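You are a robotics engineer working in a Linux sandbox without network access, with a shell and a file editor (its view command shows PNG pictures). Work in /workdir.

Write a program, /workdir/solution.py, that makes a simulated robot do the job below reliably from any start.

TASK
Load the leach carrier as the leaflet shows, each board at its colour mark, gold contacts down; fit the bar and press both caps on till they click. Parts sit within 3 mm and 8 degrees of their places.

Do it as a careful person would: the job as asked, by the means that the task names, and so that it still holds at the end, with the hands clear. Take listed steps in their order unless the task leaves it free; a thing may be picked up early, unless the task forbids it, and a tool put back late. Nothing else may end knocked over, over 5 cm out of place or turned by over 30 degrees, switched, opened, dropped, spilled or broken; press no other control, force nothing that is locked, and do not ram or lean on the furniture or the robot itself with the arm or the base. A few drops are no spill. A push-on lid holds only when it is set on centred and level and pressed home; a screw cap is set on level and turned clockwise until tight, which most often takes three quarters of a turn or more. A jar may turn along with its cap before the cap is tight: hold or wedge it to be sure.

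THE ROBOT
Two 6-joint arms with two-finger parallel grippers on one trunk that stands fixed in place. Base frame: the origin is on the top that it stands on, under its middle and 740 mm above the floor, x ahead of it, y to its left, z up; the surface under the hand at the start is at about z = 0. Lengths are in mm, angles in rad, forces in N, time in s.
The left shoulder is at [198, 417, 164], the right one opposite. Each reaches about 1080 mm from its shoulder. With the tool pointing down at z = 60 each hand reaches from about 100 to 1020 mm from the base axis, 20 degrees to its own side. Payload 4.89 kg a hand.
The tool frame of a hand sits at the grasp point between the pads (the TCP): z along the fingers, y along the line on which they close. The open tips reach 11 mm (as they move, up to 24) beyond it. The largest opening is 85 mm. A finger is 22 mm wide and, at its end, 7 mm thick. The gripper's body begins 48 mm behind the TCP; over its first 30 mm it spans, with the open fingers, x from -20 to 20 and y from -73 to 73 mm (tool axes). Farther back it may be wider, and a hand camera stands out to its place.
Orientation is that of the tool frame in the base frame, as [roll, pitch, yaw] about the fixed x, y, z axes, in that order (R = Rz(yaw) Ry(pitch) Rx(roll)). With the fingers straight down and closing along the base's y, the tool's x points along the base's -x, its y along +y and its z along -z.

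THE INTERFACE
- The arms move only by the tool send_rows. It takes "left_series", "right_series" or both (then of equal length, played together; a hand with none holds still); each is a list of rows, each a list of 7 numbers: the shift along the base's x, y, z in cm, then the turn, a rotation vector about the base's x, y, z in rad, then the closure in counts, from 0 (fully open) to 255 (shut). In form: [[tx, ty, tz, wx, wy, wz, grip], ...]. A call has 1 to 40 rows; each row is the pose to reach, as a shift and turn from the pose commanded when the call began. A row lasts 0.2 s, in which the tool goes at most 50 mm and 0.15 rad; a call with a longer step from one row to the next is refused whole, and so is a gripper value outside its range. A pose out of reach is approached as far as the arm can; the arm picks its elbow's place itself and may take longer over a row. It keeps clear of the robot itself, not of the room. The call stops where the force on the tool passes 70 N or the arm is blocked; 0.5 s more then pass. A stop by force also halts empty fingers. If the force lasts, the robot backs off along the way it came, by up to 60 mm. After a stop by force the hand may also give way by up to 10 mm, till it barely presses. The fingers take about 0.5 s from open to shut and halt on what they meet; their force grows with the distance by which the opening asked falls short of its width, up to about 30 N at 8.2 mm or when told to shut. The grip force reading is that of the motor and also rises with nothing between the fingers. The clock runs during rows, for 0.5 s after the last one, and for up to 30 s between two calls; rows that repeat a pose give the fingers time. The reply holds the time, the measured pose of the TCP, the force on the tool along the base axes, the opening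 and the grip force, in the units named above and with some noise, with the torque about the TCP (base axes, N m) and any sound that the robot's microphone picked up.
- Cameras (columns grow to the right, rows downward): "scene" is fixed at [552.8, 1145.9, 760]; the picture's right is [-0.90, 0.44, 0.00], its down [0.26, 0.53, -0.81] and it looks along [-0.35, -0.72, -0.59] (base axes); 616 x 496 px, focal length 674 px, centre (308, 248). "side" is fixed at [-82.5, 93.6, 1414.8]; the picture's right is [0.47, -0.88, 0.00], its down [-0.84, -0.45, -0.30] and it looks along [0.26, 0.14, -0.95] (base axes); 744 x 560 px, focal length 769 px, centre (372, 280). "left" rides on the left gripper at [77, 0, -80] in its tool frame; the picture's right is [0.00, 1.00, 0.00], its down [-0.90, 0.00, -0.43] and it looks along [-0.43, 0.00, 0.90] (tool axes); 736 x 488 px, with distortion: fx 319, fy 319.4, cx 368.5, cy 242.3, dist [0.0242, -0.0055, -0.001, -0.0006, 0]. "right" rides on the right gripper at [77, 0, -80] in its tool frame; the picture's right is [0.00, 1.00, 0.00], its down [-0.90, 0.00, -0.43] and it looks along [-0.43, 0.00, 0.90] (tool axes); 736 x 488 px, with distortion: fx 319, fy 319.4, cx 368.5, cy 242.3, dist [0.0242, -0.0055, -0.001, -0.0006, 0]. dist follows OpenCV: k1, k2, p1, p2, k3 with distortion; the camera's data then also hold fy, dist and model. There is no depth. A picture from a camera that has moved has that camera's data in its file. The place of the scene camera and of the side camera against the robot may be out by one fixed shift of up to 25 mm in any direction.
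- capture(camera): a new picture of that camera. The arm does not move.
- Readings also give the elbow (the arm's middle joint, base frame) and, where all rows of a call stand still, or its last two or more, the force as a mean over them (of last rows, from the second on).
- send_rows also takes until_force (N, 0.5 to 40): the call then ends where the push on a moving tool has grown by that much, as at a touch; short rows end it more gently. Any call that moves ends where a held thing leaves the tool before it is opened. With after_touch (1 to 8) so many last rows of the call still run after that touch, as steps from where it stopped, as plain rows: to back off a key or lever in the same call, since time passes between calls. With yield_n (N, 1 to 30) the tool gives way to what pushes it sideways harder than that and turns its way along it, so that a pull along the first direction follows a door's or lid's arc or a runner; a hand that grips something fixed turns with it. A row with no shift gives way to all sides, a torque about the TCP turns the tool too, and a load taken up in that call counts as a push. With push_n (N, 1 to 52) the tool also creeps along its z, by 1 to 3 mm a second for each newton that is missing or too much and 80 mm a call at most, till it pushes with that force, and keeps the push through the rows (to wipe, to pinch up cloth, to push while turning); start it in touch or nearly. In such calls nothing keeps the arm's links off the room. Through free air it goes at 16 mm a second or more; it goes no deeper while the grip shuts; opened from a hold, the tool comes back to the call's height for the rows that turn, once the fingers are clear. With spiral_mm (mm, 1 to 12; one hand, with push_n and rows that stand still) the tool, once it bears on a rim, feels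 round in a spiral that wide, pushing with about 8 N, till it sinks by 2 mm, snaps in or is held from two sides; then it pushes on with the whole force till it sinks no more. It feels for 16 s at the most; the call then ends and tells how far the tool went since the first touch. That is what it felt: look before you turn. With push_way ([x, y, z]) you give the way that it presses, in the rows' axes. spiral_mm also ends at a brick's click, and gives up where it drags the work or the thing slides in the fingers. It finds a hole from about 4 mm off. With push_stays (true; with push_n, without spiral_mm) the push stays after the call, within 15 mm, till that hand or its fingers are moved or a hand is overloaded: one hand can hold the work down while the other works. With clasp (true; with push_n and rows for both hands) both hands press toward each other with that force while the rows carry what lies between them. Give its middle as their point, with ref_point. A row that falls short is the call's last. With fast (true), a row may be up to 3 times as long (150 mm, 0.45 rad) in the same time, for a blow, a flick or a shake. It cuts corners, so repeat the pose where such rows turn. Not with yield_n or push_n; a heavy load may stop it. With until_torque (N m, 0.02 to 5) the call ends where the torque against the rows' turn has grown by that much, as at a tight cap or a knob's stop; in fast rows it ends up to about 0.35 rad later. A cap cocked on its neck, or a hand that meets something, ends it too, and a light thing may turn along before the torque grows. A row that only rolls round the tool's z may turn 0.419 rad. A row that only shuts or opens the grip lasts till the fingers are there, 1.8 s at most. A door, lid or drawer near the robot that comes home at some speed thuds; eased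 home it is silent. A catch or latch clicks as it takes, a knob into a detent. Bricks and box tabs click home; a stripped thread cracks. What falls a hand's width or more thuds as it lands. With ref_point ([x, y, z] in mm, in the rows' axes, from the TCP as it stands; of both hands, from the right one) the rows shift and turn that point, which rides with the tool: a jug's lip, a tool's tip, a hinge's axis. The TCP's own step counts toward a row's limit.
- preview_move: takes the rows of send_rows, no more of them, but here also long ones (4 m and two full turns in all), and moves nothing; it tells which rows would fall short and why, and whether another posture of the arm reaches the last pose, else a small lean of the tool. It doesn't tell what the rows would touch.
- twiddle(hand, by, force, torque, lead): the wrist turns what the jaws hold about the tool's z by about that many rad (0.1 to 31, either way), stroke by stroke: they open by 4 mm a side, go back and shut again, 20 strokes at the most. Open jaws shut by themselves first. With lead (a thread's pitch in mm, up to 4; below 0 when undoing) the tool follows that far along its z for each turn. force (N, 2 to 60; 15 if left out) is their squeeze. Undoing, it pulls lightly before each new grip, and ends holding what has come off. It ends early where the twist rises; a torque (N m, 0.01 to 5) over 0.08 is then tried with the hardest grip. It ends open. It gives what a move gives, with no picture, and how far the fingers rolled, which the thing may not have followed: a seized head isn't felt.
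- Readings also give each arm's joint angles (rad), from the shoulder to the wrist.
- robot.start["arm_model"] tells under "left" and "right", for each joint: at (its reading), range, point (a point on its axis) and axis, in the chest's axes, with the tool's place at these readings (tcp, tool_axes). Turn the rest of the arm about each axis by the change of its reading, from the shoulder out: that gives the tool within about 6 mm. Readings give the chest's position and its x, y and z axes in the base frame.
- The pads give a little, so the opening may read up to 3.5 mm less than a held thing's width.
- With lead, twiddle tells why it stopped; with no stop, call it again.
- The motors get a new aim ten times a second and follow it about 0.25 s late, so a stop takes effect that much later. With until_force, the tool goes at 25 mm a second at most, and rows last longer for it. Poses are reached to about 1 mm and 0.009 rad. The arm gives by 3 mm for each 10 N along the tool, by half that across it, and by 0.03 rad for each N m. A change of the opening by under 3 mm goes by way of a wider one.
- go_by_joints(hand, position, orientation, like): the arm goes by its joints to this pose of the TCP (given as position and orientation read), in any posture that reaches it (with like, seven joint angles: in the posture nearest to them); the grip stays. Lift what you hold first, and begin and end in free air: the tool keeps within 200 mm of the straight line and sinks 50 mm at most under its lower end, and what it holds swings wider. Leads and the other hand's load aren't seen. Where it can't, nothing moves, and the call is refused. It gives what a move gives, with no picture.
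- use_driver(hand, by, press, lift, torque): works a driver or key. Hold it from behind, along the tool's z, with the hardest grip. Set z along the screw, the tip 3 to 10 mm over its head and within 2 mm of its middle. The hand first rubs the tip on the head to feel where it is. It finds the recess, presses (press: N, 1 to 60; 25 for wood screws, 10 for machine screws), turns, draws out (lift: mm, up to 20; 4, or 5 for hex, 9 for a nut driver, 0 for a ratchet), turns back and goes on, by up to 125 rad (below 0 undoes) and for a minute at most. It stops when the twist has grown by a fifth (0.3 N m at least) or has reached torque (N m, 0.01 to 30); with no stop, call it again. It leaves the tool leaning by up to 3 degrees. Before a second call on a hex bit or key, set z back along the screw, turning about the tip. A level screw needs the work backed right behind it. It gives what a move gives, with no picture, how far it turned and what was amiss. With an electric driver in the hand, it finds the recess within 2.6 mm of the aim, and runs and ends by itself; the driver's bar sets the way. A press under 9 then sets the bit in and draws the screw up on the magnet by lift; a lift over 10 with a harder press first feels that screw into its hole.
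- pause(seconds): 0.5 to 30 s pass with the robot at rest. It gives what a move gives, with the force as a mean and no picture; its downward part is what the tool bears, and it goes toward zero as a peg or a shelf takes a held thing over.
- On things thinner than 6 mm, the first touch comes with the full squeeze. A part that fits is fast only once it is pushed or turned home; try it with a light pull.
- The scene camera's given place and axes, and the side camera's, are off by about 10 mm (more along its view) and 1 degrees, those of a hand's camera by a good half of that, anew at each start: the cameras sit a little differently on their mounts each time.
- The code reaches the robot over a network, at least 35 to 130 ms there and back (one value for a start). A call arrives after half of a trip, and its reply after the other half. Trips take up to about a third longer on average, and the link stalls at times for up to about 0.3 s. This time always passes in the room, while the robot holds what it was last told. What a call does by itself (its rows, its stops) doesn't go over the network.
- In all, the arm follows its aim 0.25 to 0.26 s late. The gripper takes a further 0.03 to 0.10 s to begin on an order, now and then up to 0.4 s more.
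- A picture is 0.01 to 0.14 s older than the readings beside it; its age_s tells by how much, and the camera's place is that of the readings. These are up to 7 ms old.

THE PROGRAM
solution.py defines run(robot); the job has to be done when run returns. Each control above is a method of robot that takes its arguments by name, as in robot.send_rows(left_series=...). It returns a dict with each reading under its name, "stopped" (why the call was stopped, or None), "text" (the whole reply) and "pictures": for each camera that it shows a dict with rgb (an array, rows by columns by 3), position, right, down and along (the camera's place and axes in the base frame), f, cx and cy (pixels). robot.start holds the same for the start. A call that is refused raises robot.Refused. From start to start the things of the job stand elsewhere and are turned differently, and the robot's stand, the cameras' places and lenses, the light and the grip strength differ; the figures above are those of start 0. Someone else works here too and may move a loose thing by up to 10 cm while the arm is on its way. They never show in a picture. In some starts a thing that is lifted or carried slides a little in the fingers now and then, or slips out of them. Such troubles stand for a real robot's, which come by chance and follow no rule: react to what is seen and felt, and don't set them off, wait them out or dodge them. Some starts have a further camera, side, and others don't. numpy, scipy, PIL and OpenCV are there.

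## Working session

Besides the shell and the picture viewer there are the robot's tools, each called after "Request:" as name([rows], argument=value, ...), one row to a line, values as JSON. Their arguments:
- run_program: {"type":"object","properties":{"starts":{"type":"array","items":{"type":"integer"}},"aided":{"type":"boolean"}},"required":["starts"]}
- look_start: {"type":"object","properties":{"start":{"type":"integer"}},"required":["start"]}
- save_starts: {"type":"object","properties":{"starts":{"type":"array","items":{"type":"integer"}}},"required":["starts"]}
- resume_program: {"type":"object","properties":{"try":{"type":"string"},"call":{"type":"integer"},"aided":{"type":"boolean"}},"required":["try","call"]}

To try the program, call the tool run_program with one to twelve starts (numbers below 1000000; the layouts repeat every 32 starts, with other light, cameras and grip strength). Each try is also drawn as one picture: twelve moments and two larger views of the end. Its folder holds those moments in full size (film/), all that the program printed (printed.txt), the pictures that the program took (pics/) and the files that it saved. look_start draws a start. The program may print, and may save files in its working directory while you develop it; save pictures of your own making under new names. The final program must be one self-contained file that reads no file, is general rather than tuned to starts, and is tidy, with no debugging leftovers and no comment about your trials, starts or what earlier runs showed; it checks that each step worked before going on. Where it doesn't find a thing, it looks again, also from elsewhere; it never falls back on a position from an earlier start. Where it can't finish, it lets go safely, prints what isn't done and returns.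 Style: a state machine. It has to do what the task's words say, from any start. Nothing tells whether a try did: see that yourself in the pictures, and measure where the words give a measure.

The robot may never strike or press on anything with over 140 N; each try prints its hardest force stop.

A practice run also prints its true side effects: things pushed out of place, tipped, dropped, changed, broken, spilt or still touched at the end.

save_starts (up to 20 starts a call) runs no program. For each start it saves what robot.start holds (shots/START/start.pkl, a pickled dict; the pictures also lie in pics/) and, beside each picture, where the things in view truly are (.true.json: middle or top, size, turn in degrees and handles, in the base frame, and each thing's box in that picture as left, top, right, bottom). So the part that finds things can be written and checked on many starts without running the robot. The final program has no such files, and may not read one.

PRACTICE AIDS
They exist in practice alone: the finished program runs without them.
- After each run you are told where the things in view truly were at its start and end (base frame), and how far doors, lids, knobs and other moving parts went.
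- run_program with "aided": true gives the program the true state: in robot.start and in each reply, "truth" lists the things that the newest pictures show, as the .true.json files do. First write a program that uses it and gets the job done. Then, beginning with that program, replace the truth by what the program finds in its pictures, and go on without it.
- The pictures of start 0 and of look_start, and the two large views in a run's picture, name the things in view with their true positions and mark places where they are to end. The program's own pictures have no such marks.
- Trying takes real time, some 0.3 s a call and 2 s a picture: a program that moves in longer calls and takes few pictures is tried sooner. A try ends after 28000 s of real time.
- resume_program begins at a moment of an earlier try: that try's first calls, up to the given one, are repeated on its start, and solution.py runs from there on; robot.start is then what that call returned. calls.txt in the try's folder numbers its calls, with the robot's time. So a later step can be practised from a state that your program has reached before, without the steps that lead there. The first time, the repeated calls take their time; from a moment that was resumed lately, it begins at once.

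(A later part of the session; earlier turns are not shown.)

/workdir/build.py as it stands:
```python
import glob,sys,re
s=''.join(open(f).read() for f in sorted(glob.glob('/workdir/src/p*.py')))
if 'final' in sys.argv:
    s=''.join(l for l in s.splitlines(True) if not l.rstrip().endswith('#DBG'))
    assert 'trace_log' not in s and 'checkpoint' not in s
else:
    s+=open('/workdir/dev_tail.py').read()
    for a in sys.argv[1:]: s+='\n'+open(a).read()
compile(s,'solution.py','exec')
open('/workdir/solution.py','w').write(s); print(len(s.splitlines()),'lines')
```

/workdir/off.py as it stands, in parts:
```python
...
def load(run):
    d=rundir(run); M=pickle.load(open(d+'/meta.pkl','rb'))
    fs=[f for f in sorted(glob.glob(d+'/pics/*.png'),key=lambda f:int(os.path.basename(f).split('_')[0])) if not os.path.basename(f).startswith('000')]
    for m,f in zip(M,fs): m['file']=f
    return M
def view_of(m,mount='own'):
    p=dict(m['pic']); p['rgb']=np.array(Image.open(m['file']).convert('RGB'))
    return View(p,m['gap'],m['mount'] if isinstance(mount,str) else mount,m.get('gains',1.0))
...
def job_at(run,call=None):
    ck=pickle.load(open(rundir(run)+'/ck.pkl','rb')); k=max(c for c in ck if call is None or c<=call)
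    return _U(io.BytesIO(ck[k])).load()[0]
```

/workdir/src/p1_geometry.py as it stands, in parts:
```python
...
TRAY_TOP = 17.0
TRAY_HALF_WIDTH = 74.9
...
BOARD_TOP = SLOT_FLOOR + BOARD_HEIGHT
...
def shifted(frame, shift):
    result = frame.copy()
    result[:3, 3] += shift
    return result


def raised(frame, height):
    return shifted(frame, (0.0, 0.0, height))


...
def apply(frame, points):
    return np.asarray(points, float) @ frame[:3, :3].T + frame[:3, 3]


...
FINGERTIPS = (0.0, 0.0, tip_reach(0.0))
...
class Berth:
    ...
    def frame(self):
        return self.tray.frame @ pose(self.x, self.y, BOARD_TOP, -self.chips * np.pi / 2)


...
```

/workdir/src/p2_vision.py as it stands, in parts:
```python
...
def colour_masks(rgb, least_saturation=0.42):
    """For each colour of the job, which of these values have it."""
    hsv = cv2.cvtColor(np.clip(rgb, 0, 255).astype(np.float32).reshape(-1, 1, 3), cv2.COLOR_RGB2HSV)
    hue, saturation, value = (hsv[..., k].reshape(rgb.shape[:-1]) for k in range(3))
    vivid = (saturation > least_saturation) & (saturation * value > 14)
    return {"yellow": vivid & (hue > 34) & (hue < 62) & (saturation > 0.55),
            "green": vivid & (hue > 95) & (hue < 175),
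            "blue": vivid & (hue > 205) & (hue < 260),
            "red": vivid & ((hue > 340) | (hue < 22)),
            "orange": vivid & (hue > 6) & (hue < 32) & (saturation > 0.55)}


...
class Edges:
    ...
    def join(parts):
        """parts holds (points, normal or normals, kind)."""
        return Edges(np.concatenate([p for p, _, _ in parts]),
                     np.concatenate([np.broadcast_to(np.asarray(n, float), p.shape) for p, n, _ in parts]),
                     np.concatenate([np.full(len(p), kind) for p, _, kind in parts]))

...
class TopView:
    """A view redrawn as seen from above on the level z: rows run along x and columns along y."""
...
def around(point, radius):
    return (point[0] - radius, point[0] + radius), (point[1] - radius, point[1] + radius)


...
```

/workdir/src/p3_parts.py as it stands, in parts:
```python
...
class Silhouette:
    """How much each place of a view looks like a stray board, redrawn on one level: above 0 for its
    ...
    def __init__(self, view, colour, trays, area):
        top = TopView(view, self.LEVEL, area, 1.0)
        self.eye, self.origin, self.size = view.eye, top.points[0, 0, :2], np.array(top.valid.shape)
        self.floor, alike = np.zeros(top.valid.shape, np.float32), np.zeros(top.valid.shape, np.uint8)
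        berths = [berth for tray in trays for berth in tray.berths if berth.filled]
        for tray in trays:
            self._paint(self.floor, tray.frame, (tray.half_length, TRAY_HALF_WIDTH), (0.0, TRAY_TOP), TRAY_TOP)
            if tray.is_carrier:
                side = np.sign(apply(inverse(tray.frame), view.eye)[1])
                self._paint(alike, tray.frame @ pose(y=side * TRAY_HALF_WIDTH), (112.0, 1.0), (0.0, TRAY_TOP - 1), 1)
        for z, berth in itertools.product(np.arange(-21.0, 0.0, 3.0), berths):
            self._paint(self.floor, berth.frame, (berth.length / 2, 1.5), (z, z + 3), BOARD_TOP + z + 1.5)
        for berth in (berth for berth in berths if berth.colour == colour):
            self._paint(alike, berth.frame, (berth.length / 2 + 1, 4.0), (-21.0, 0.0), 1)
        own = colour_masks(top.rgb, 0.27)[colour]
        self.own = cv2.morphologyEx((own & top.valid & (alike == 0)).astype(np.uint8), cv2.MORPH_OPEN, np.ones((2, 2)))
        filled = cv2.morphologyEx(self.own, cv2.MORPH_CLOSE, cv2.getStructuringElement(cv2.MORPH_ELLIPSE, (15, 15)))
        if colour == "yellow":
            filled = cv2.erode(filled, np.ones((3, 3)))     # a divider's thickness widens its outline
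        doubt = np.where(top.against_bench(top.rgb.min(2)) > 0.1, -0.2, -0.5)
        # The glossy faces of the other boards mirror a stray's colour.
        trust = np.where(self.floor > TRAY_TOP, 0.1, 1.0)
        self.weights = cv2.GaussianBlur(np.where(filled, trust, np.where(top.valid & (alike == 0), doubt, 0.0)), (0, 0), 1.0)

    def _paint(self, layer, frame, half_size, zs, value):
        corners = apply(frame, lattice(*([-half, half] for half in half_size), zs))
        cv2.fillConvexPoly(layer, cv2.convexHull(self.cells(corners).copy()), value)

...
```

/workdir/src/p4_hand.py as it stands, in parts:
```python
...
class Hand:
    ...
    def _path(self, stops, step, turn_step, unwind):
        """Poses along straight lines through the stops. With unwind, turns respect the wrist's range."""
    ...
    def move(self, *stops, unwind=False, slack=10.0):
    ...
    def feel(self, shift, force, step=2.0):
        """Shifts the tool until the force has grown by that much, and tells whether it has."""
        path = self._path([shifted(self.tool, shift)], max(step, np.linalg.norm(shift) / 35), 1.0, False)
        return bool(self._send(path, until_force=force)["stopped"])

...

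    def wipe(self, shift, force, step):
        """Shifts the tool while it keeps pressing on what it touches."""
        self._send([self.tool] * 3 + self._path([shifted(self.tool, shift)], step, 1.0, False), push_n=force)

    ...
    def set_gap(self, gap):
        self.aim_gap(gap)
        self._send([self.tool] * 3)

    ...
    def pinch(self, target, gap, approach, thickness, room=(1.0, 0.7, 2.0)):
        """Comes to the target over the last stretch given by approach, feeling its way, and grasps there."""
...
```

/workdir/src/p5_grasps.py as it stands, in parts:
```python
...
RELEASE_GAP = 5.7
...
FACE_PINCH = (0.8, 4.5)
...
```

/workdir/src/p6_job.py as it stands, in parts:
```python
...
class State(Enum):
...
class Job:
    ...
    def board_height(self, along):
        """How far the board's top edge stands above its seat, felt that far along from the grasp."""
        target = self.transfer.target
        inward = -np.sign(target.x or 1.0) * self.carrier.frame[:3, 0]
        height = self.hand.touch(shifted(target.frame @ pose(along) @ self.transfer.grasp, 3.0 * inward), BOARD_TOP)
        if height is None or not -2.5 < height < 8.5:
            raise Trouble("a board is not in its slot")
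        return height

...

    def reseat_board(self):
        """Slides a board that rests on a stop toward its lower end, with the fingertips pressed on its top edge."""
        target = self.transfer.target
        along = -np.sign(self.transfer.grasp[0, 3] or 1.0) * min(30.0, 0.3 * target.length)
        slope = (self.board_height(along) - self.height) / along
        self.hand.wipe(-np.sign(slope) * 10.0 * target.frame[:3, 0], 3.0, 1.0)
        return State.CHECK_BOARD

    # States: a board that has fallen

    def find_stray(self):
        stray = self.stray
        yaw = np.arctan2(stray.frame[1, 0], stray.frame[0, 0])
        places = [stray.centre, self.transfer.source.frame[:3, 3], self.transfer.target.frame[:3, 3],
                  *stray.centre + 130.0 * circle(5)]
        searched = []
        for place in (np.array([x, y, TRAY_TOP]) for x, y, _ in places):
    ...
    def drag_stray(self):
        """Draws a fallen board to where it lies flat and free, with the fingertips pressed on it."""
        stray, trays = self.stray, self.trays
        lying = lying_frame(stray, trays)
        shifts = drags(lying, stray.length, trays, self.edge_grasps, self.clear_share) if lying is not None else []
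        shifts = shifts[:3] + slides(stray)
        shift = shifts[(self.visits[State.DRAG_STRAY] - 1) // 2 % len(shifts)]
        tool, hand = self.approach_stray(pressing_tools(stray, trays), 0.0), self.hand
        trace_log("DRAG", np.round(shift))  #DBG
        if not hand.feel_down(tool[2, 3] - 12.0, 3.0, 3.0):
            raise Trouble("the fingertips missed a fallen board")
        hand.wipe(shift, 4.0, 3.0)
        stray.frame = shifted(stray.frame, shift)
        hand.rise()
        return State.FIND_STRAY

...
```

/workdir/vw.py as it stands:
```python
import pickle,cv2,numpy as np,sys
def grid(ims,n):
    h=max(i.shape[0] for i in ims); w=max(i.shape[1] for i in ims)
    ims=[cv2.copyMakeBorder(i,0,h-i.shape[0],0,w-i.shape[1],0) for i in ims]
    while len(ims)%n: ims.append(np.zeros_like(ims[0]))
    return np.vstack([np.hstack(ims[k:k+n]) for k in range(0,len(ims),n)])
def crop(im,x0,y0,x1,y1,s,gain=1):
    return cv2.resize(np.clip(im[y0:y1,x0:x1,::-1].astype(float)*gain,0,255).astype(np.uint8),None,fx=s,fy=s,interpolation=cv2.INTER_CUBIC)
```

View /workdir/v/a.png

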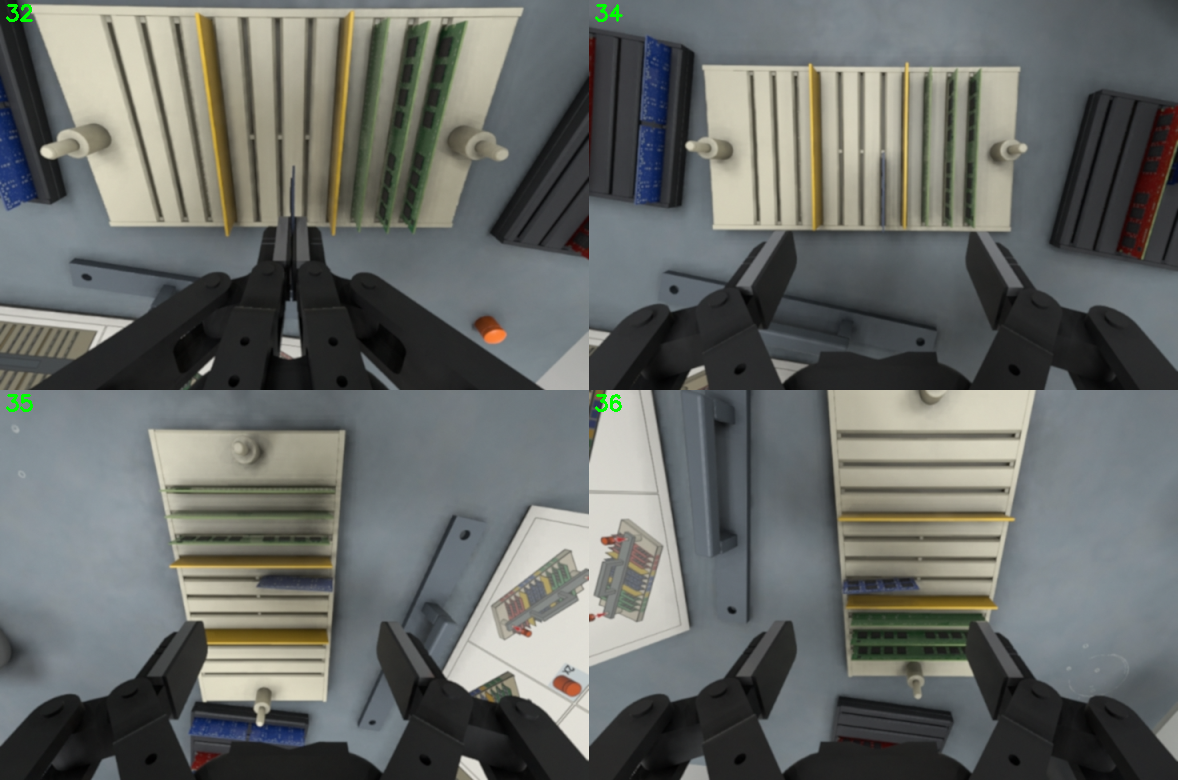

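```bash
cd /workdir; cat off.py; cat t11.py
```

```text
import glob,pickle,json,time,sys,os,re
from PIL import Image
def trace_log(*a): print('   ',*a)
for f in sorted(glob.glob('/workdir/src/p*.py')): exec(compile(open(f).read(),f,'exec'))
from vw import grid,crop
np.set_printoptions(precision=3,suppress=True,linewidth=170,legacy='1.25')
def rundir(run):
    run=str(run).split(":"); return glob.glob(f"/workdir/runs/{int(run[0]):03d}_start{run[1] if len(run)>1 else chr(42)}")[0]
def load(run):
    d=rundir(run); M=pickle.load(open(d+'/meta.pkl','rb'))
    fs=[f for f in sorted(glob.glob(d+'/pics/*.png'),key=lambda f:int(os.path.basename(f).split('_')[0])) if not os.path.basename(f).startswith('000')]
    for m,f in zip(M,fs): m['file']=f
    return M
def view_of(m,mount='own'):
    p=dict(m['pic']); p['rgb']=np.array(Image.open(m['file']).convert('RGB'))
    return View(p,m['gap'],m['mount'] if isinstance(mount,str) else mount,m.get('gains',1.0))
import io
class _U(pickle.Unpickler):
    def persistent_load(s,k): return {'robot':lambda:None,'cls':lambda:globals()[k[1]],'state':lambda:State[k[1]] if k[1] in State.__members__ else None,'pic':lambda:None}[k[0]]()
def job_at(run,call=None):
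    ck=pickle.load(open(rundir(run)+'/ck.pkl','rb')); k=max(c for c in ck if call is None or c<=call)
    return _U(io.BytesIO(ck[k])).load()[0]
exec(open('off.py').read())
def cases(runs):
    for r in runs:
        M=load(r); log=open(rundir(r)+'/log.txt').read().splitlines(); ks=[]; seen=set()
        for l in log:
            w=l.split()
            if w[1:3]==['==','FIND_STRAY']: call=int(w[-1]); ks=[]
            if w[2:3]==['PIC'] and 'views_around' in l: ks.append(int(w[3]))
            if w[1:2]==['stray'] and ks:
                job=job_at(r,call); st=job.stray; est=np.array(re.findall(r'-?[\d.]+',l[l.index('[')+1:l.index(']')]),float)
                qs=[q for k in ks for q in M[k]['truth'] if q['name'].startswith(st.colour) and not any(b.filled and np.linalg.norm(b.frame[:2,3]-q['centre'][:2])<5 and q['tilt']<8 for t in job.trays for b in t.berths)]
                q=min(qs,key=lambda q:np.linalg.norm(np.array(q['centre'])-est))
                key=tuple(np.round(np.array(q['centre'])/6))
                if key not in seen: yield r,ks[-3:],[view_of(M[k]) for k in ks[-3:]],st,job.trays,q
                seen.add(key); ks=[]
def trace_log(*a):
    global last; last=a
if __name__=='__main__':
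  for r,ks,views,st,trays,q in cases(sys.argv[2:]):
    if sys.argv[1]!='all' and st.colour!=sys.argv[1]: continue
    f=find_stray(views,st.colour,trays,np.array([*q['centre'][:2],17])+(10,10,0),110)
    if f is None: print(r,ks,'NONE',q['centre'],last); continue
    s=Stray(st.colour,f); lo=pose(yaw=-np.radians(q['yaw']))[:3,:3]@(s.centre-q['centre'])
    print(r,ks[0],st.colour[0],'z',q['centre'][2],'tilt',q['tilt'],'| err',lo.round(1),'tilt %.0f pitch %.1f yaw %.1f'%(np.degrees(np.arccos(abs(f[2,2]))),np.degrees(np.arcsin(f[2,0])),np.degrees(wrap(2*(np.arctan2(f[1,0],f[0,0])-np.radians(q['yaw'])))/2)),last[-2:])
```

```bash
cd /workdir; export OMP_NUM_THREADS=1 OPENBLAS_NUM_THREADS=1 MALLOC_TRIM_THRESHOLD_=1000000000 MALLOC_MMAP_THRESHOLD_=1000000000; cat > t12.py <<'E'
exec(open('off.py').read())
ims=[]
for r,ks,call,pt in (('29:3',(34,35,36),243,(354,146,17)),('29:4',(33,34,35),240,(300,111,17))):
    M=load(r); job=job_at(r,call)
    for k in ks:
        v=view_of(M[k]); A=around(np.array(pt),55)
        S=Silhouette(v,'blue',job.trays,A); top=TopView(v,20.,A,1.0)
        hsv=cv2.cvtColor(top.rgb.astype(np.float32),cv2.COLOR_RGB2HSV)
        b=(top.rgb[...,2]-top.rgb[...,:2].max(2)>5)
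        print(r,k,b.sum(),S.own.sum(),np.percentile(hsv[b],[10,50,90],axis=0).round(2).tolist() if b.any() else '')
        ims.append(np.vstack([cv2.resize(x,None,fx=2,fy=2,interpolation=0) for x in (top.rgb[...,::-1].astype(np.uint8),np.dstack([(128+120*S.weights).astype(np.uint8)]*3))]))
cv2.imwrite('v/a.png',np.hstack(ims))
E
python3 t12.py
```

```text
29:3 34 164 0 [[222.84, 0.07, 83.85], [234.27, 0.11, 96.12], [242.63, 0.14, 110.6]]
29:3 35 1015 4 [[217.23, 0.07, 50.63], [235.95, 0.15, 75.79], [241.71, 0.23, 129.26]]
29:3 36 786 157 [[228.83, 0.11, 51.04], [233.19, 0.21, 79.85], [240.11, 0.31, 99.64]]
29:4 33 1014 0 [[217.22, 0.05, 108.31], [223.81, 0.06, 147.96], [233.68, 0.08, 159.21]]
29:4 34 1046 520 [[229.49, 0.11, 61.04], [232.53, 0.28, 85.87], [235.41, 0.37, 110.13]]
29:4 35 699 77 [[228.64, 0.11, 42.15], [232.31, 0.2, 76.32], [239.19, 0.3, 106.27]]
```

View /workdir/v/a.png

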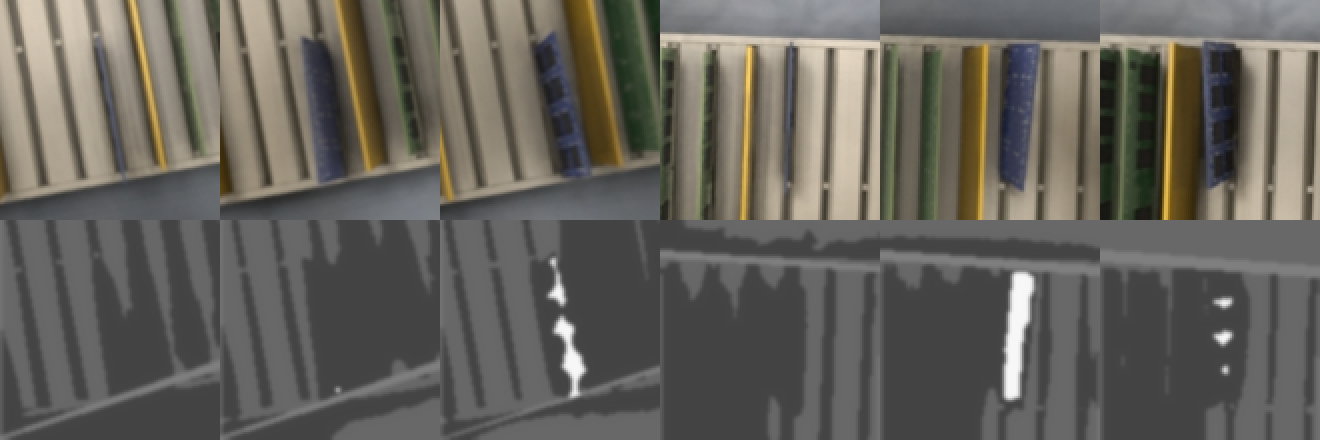

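```bash
cd /workdir; export OMP_NUM_THREADS=1 OPENBLAS_NUM_THREADS=1 MALLOC_TRIM_THRESHOLD_=1000000000 MALLOC_MMAP_THRESHOLD_=1000000000; python3 - <<'E'
p='src/p3_parts.py'; s=open(p).read()
s=s.replace('''        berths = [berth for tray in trays for berth in tray.berths if berth.filled]
        for tray in trays:
            self._paint(self.floor''','''        least_saturation = np.full(top.valid.shape, 0.27, np.float32)
        berths = [berth for tray in trays for berth in tray.berths if berth.filled]
        for tray in trays:
            self._paint(self.floor''')
s=s.replace('''(112.0, 1.0), (0.0, TRAY_TOP - 1), 1)
''','''(112.0, 1.0), (0.0, TRAY_TOP - 1), 1)
                # A board that mirrors the pale carrier loses most of its colour.
                self._paint(least_saturation, tray.frame, (tray.half_length, TRAY_HALF_WIDTH), (TRAY_TOP,), 0.1)
''')
s=s.replace("own = colour_masks(top.rgb, 0.27)[colour]","own = colour_masks(top.rgb, least_saturation)[colour]")
open(p,'w').write(s)
p='src/p2_vision.py'; s=open(p).read()
s=s.replace("(saturation * value > 14)","(saturation * value > np.minimum(14, 50 * least_saturation))")
s=s.replace("(hue > 95) & (hue < 175)","(hue > 85) & (hue < 175)").replace("(hue > 205) & (hue < 260)","(hue > 210) & (hue < 265)")
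s=s.replace('"red": vivid & ((hue > 340) | (hue < 22)),','"red": vivid & ((hue > 340) | (hue < 22)) & (saturation > 0.27),')
open(p,'w').write(s)
p='src/p6_job.py'; s=open(p).read()
old=s[s.index('    def reseat_board(self):'):s.index('    # States: a board that has fallen')]
new='''    def reseat_board(self):
        """Draws a board that rests on a stop toward its lower end."""
        hand, target, grasp = self.hand, self.transfer.target, self.transfer.grasp
        along = -np.sign(grasp[0, 3] or 1.0) * min(30.0, 0.25 * target.length)
        slope = (self.board_height(along) - self.height) / along
        hand.move(raised(hand.tool, 10.0))
        tool = target.frame @ grasp
        tool = raised(tool, BOARD_TOP + self.height - 8.5 - apply(tool, FINGERTIPS)[2])
        hand.pinch(tool, 12.0, (0.0, 0.0, -18.0), FACE_PINCH)
        hand.feel(-np.sign(slope) * 9.0 * target.frame[:3, 0] + (0, 0, 0.5), 2.5, 0.7)
        hand.set_gap(RELEASE_GAP)
        return State.CHECK_BOARD

'''
s=s.replace(old,new).replace("hand.wipe(shift, 4.0, 3.0)","hand.wipe(shift, 4.0)").replace("-2.5 < height < 8.5","-2.5 < height < 10.5")
open(p,'w').write(s)
p='src/p4_hand.py'; s=open(p).read()
s=s.replace('''    def wipe(self, shift, force, step):''','''    def wipe(self, shift, force):''').replace("self._path([shifted(self.tool, shift)], step, 1.0, False), push_n=force)","self._path([shifted(self.tool, shift)], 3.0, 1.0, False), push_n=force)")
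open(p,'w').write(s)
E
python3 t12.py >/dev/null; python3 t11.py all 29:3 29:4 27:11 27:12 23:2 23:11 23:12 22:12 2>&1 | cut -c1-150
```

```text
29:3 34 b z 28.0 tilt 8 | err [-0.2  1.9  0.6] tilt 3 pitch 2.8 yaw -0.5 (0.73, 0.99)
29:4 33 b z 28.0 tilt 8 | err [-2.2 -0.   0.6] tilt 3 pitch -2.7 yaw 0.8 (0.85, 1.06)
29:4 36 b z 28.0 tilt 8 | err [-0.7 -1.2  1.6] tilt 0 pitch -0.0 yaw -1.6 (0.71, 1.14)
27:11 15 y z 24.0 tilt 52 | err [ 0.7  1.1 -0.3] tilt 61 pitch -0.1 yaw -0.2 (1.86, 2.23)
27:11 19 y z 23.0 tilt 6 | err [1.4 0.3 2.9] tilt 5 pitch 0.0 yaw -0.2 (0.74, 0.91)
27:11 26 y z 32.0 tilt 0 | err [-0.4  1.2  0.6] tilt 1 pitch -0.0 yaw -0.2 (0.83, 1.06)
27:11 33 g z 15.0 tilt 0 | err [2.  1.8 1.5] tilt 0 pitch -0.0 yaw 0.2 (0.55, 0.83)
27:11 40 g z 1.0 tilt 90 | err [ 1.7 -1.8  1.3] tilt 88 pitch -0.0 yaw 0.2 (2.09, 2.59)
27:11 43 g z 1.0 tilt 90 | err [ 1.  -1.4  1. ] tilt 87 pitch 0.0 yaw 0.2 (2.08, 2.57)
27:11 46 g z 1.0 tilt 90 | err [ 0.8 -0.9  1.2] tilt 88 pitch 0.0 yaw 0.0 (1.93, 2.58)
27:11 54 g z 27.0 tilt 7 | err [-0.7  1.6  0.7] tilt 6 pitch 0.6 yaw -0.3 (0.7, 1.1)
27:12 15 y z 24.0 tilt 52 | err [ 0.3  0.9 -0.1] tilt 61 pitch 0.1 yaw -0.9 (2.01, 2.39)
27:12 19 y z 23.0 tilt 0 | err [-0.2  1.7  5.3] tilt 4 pitch 0.0 yaw -0.8 (0.67, 1.0)
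27:12 26 y z 18.0 tilt 90 | err [-2.1 -0.1  0.4] tilt 90 pitch 0.1 yaw -0.4 (2.41, 2.96)
27:12 34 g z 15.0 tilt 0 | err [ 0.3 -0.1  0.2] tilt 1 pitch -0.1 yaw -0.1 (0.69, 0.9)
27:12 41 g z 24.0 tilt 52 | err [ 1.  -1.   3.1] tilt 46 pitch 0.0 yaw 0.9 (1.88, 2.66)
27:12 52 g z 32.0 tilt 0 | err [0.9 0.5 1.4] tilt 1 pitch -0.0 yaw -0.2 (0.9, 1.08)
27:12 59 b z 15.0 tilt 100 | err [0.  0.4 1. ] tilt 88 pitch -9.0 yaw 2.3 (2.44, 2.83)
27:12 68 b z 14.0 tilt 94 | err [-1.7  1.5  1.9] tilt 89 pitch -2.2 yaw 0.9 (2.27, 2.81)
23:2 15 y z 18.0 tilt 90 | err [ 0.3 -0.7  1.2] tilt 81 pitch 1.1 yaw 0.8 (1.69, 2.57)
23:2 25 y z 18.0 tilt 90 | err [-0.5  0.2 -0.5] tilt 89 pitch 0.8 yaw -0.2 (1.46, 2.12)
23:2 31 y z 18.0 tilt 90 | err [ 0.6 -0.6  0.8] tilt 82 pitch 0.8 yaw 0.2 (1.37, 2.58)
23:11 15 y z 23.0 tilt 0 | err [0.4 0.2 2.9] tilt 3 pitch -0.0 yaw -0.2 (0.66, 0.85)
23:11 22 y z 23.0 tilt 0 | err [0.8 1.2 2.8] tilt 2 pitch -0.0 yaw 0.2 (0.58, 0.82)
23:11 29 g z 23.0 tilt 4 | err [ 1.1 -0.6  0.7] tilt 13 pitch 0.1 yaw -0.1 (0.46, 0.99)
23:11 36 g z 18.0 tilt 90 | err [1.2 3.2 1.2] tilt 87 pitch -0.2 yaw -0.3 (2.12, 2.98)
23:11 39 g z 18.0 tilt 90 | err [2.4 3.  0.7] tilt 85 pitch -0.1 yaw -0.4 (2.11, 2.96)
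23:11 42 g z 1.0 tilt 90 | err [ 1.   2.5 -0.5] tilt 90 pitch 0.6 yaw -0.6 (1.5, 1.97)
23:11 45 g z 1.0 tilt 90 | err [1.4 2.9 0.4] tilt 88 pitch -0.1 yaw -0.2 (1.94, 2.52)
23:11 48 g z 1.0 tilt 90 | err [0.9 2.1 0.7] tilt 88 pitch 0.1 yaw -0.3 (1.85, 2.55)
23:11 51 g z 1.0 tilt 90 | err [1.8 3.6 0.5] tilt 87 pitch 0.0 yaw -0.7 (1.57, 2.57)
23:11 54 g z 1.0 tilt 90 | err [2.6 2.9 0.8] tilt 89 pitch -0.1 yaw -0.1 (1.43, 2.46)
23:11 57 g z 1.0 tilt 90 | err [1.1 2.9 1.2] tilt 85 pitch -0.1 yaw -0.6 (1.66, 2.59)
23:11 69 g z 1.0 tilt 90 | err [1.6 3.4 0.6] tilt 86 pitch -0.1 yaw -0.1 (1.66, 2.54)
23:12 15 y z 24.0 tilt 52 | err [ 0.5  0.3 -0.6] tilt 63 pitch 0.1 yaw -0.5 (1.92, 2.25)
23:12 19 y z 23.0 tilt 6 | err [-0.1  1.4  5.3] tilt 9 pitch 0.1 yaw -0.7 (0.72, 1.09)
23:12 26 y z 23.0 tilt 0 | err [0.3 1.5 2.8] tilt 2 pitch 0.0 yaw -0.5 (0.62, 0.87)
22:12 21 g z 53.0 tilt 0 | err [-1.6  1.3 -0.1] tilt 1 pitch -0.0 yaw 0.2 (0.61, 1.62)
```

View /workdir/v/a.png

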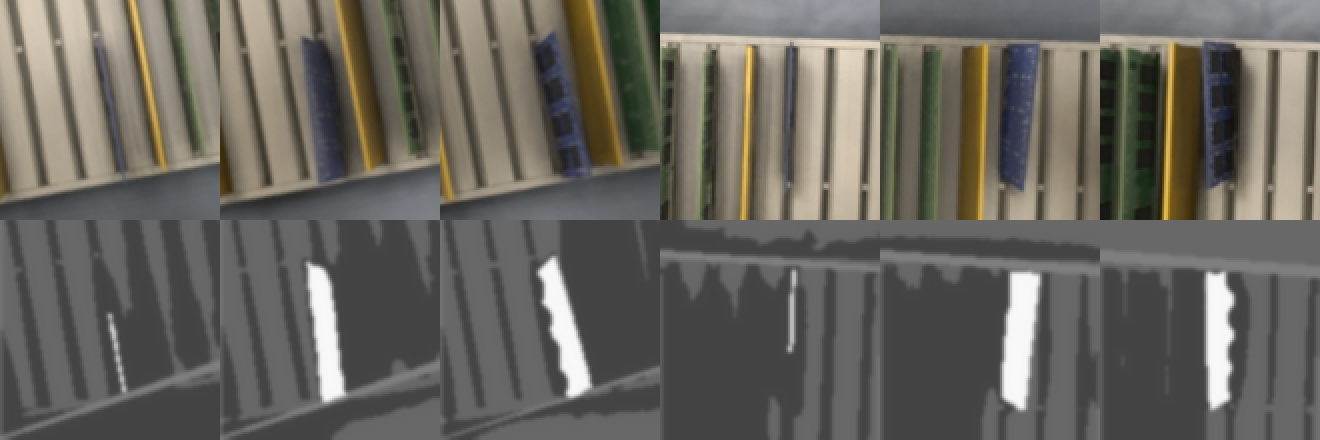

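```bash
cd /workdir; python3 build.py; cat > sm.py <<'E'
import sys,glob,re
for d in sorted(glob.glob(f"runs/{int(sys.argv[1]):03d}_start*"),key=lambda d:int(d.split('start')[1])):
    try: L=open(d+'/log.txt').read().splitlines()
    except: continue
    hs=[float(l.split()[-1]) for l in L if 'HEIGHT True' in l]
    st=[l.split()[2] for l in L if l.split()[1:2]==['==']]
    odd={s:st.count(s) for s in set(st) if 'STRAY' in s or s in('RESEAT_BOARD','HAND_OVER','GIVE_UP')}
    print(d.split('/')[1],'pick',st.count('PICK_BOARD'),'ins',st.count('INSERT_BOARD'),'bar',st.count('PICK_BAR'),st.count('FIT_BAR'),'cap',st.count('FIT_CAP'),odd,'none',sum('end shift None' in l for l in L),[(l.split()[0],' '.join(l.split()[2:])[:60]) for l in L if 'TROUBLE' in l][:6])
E
```

```text
2166 lines
```

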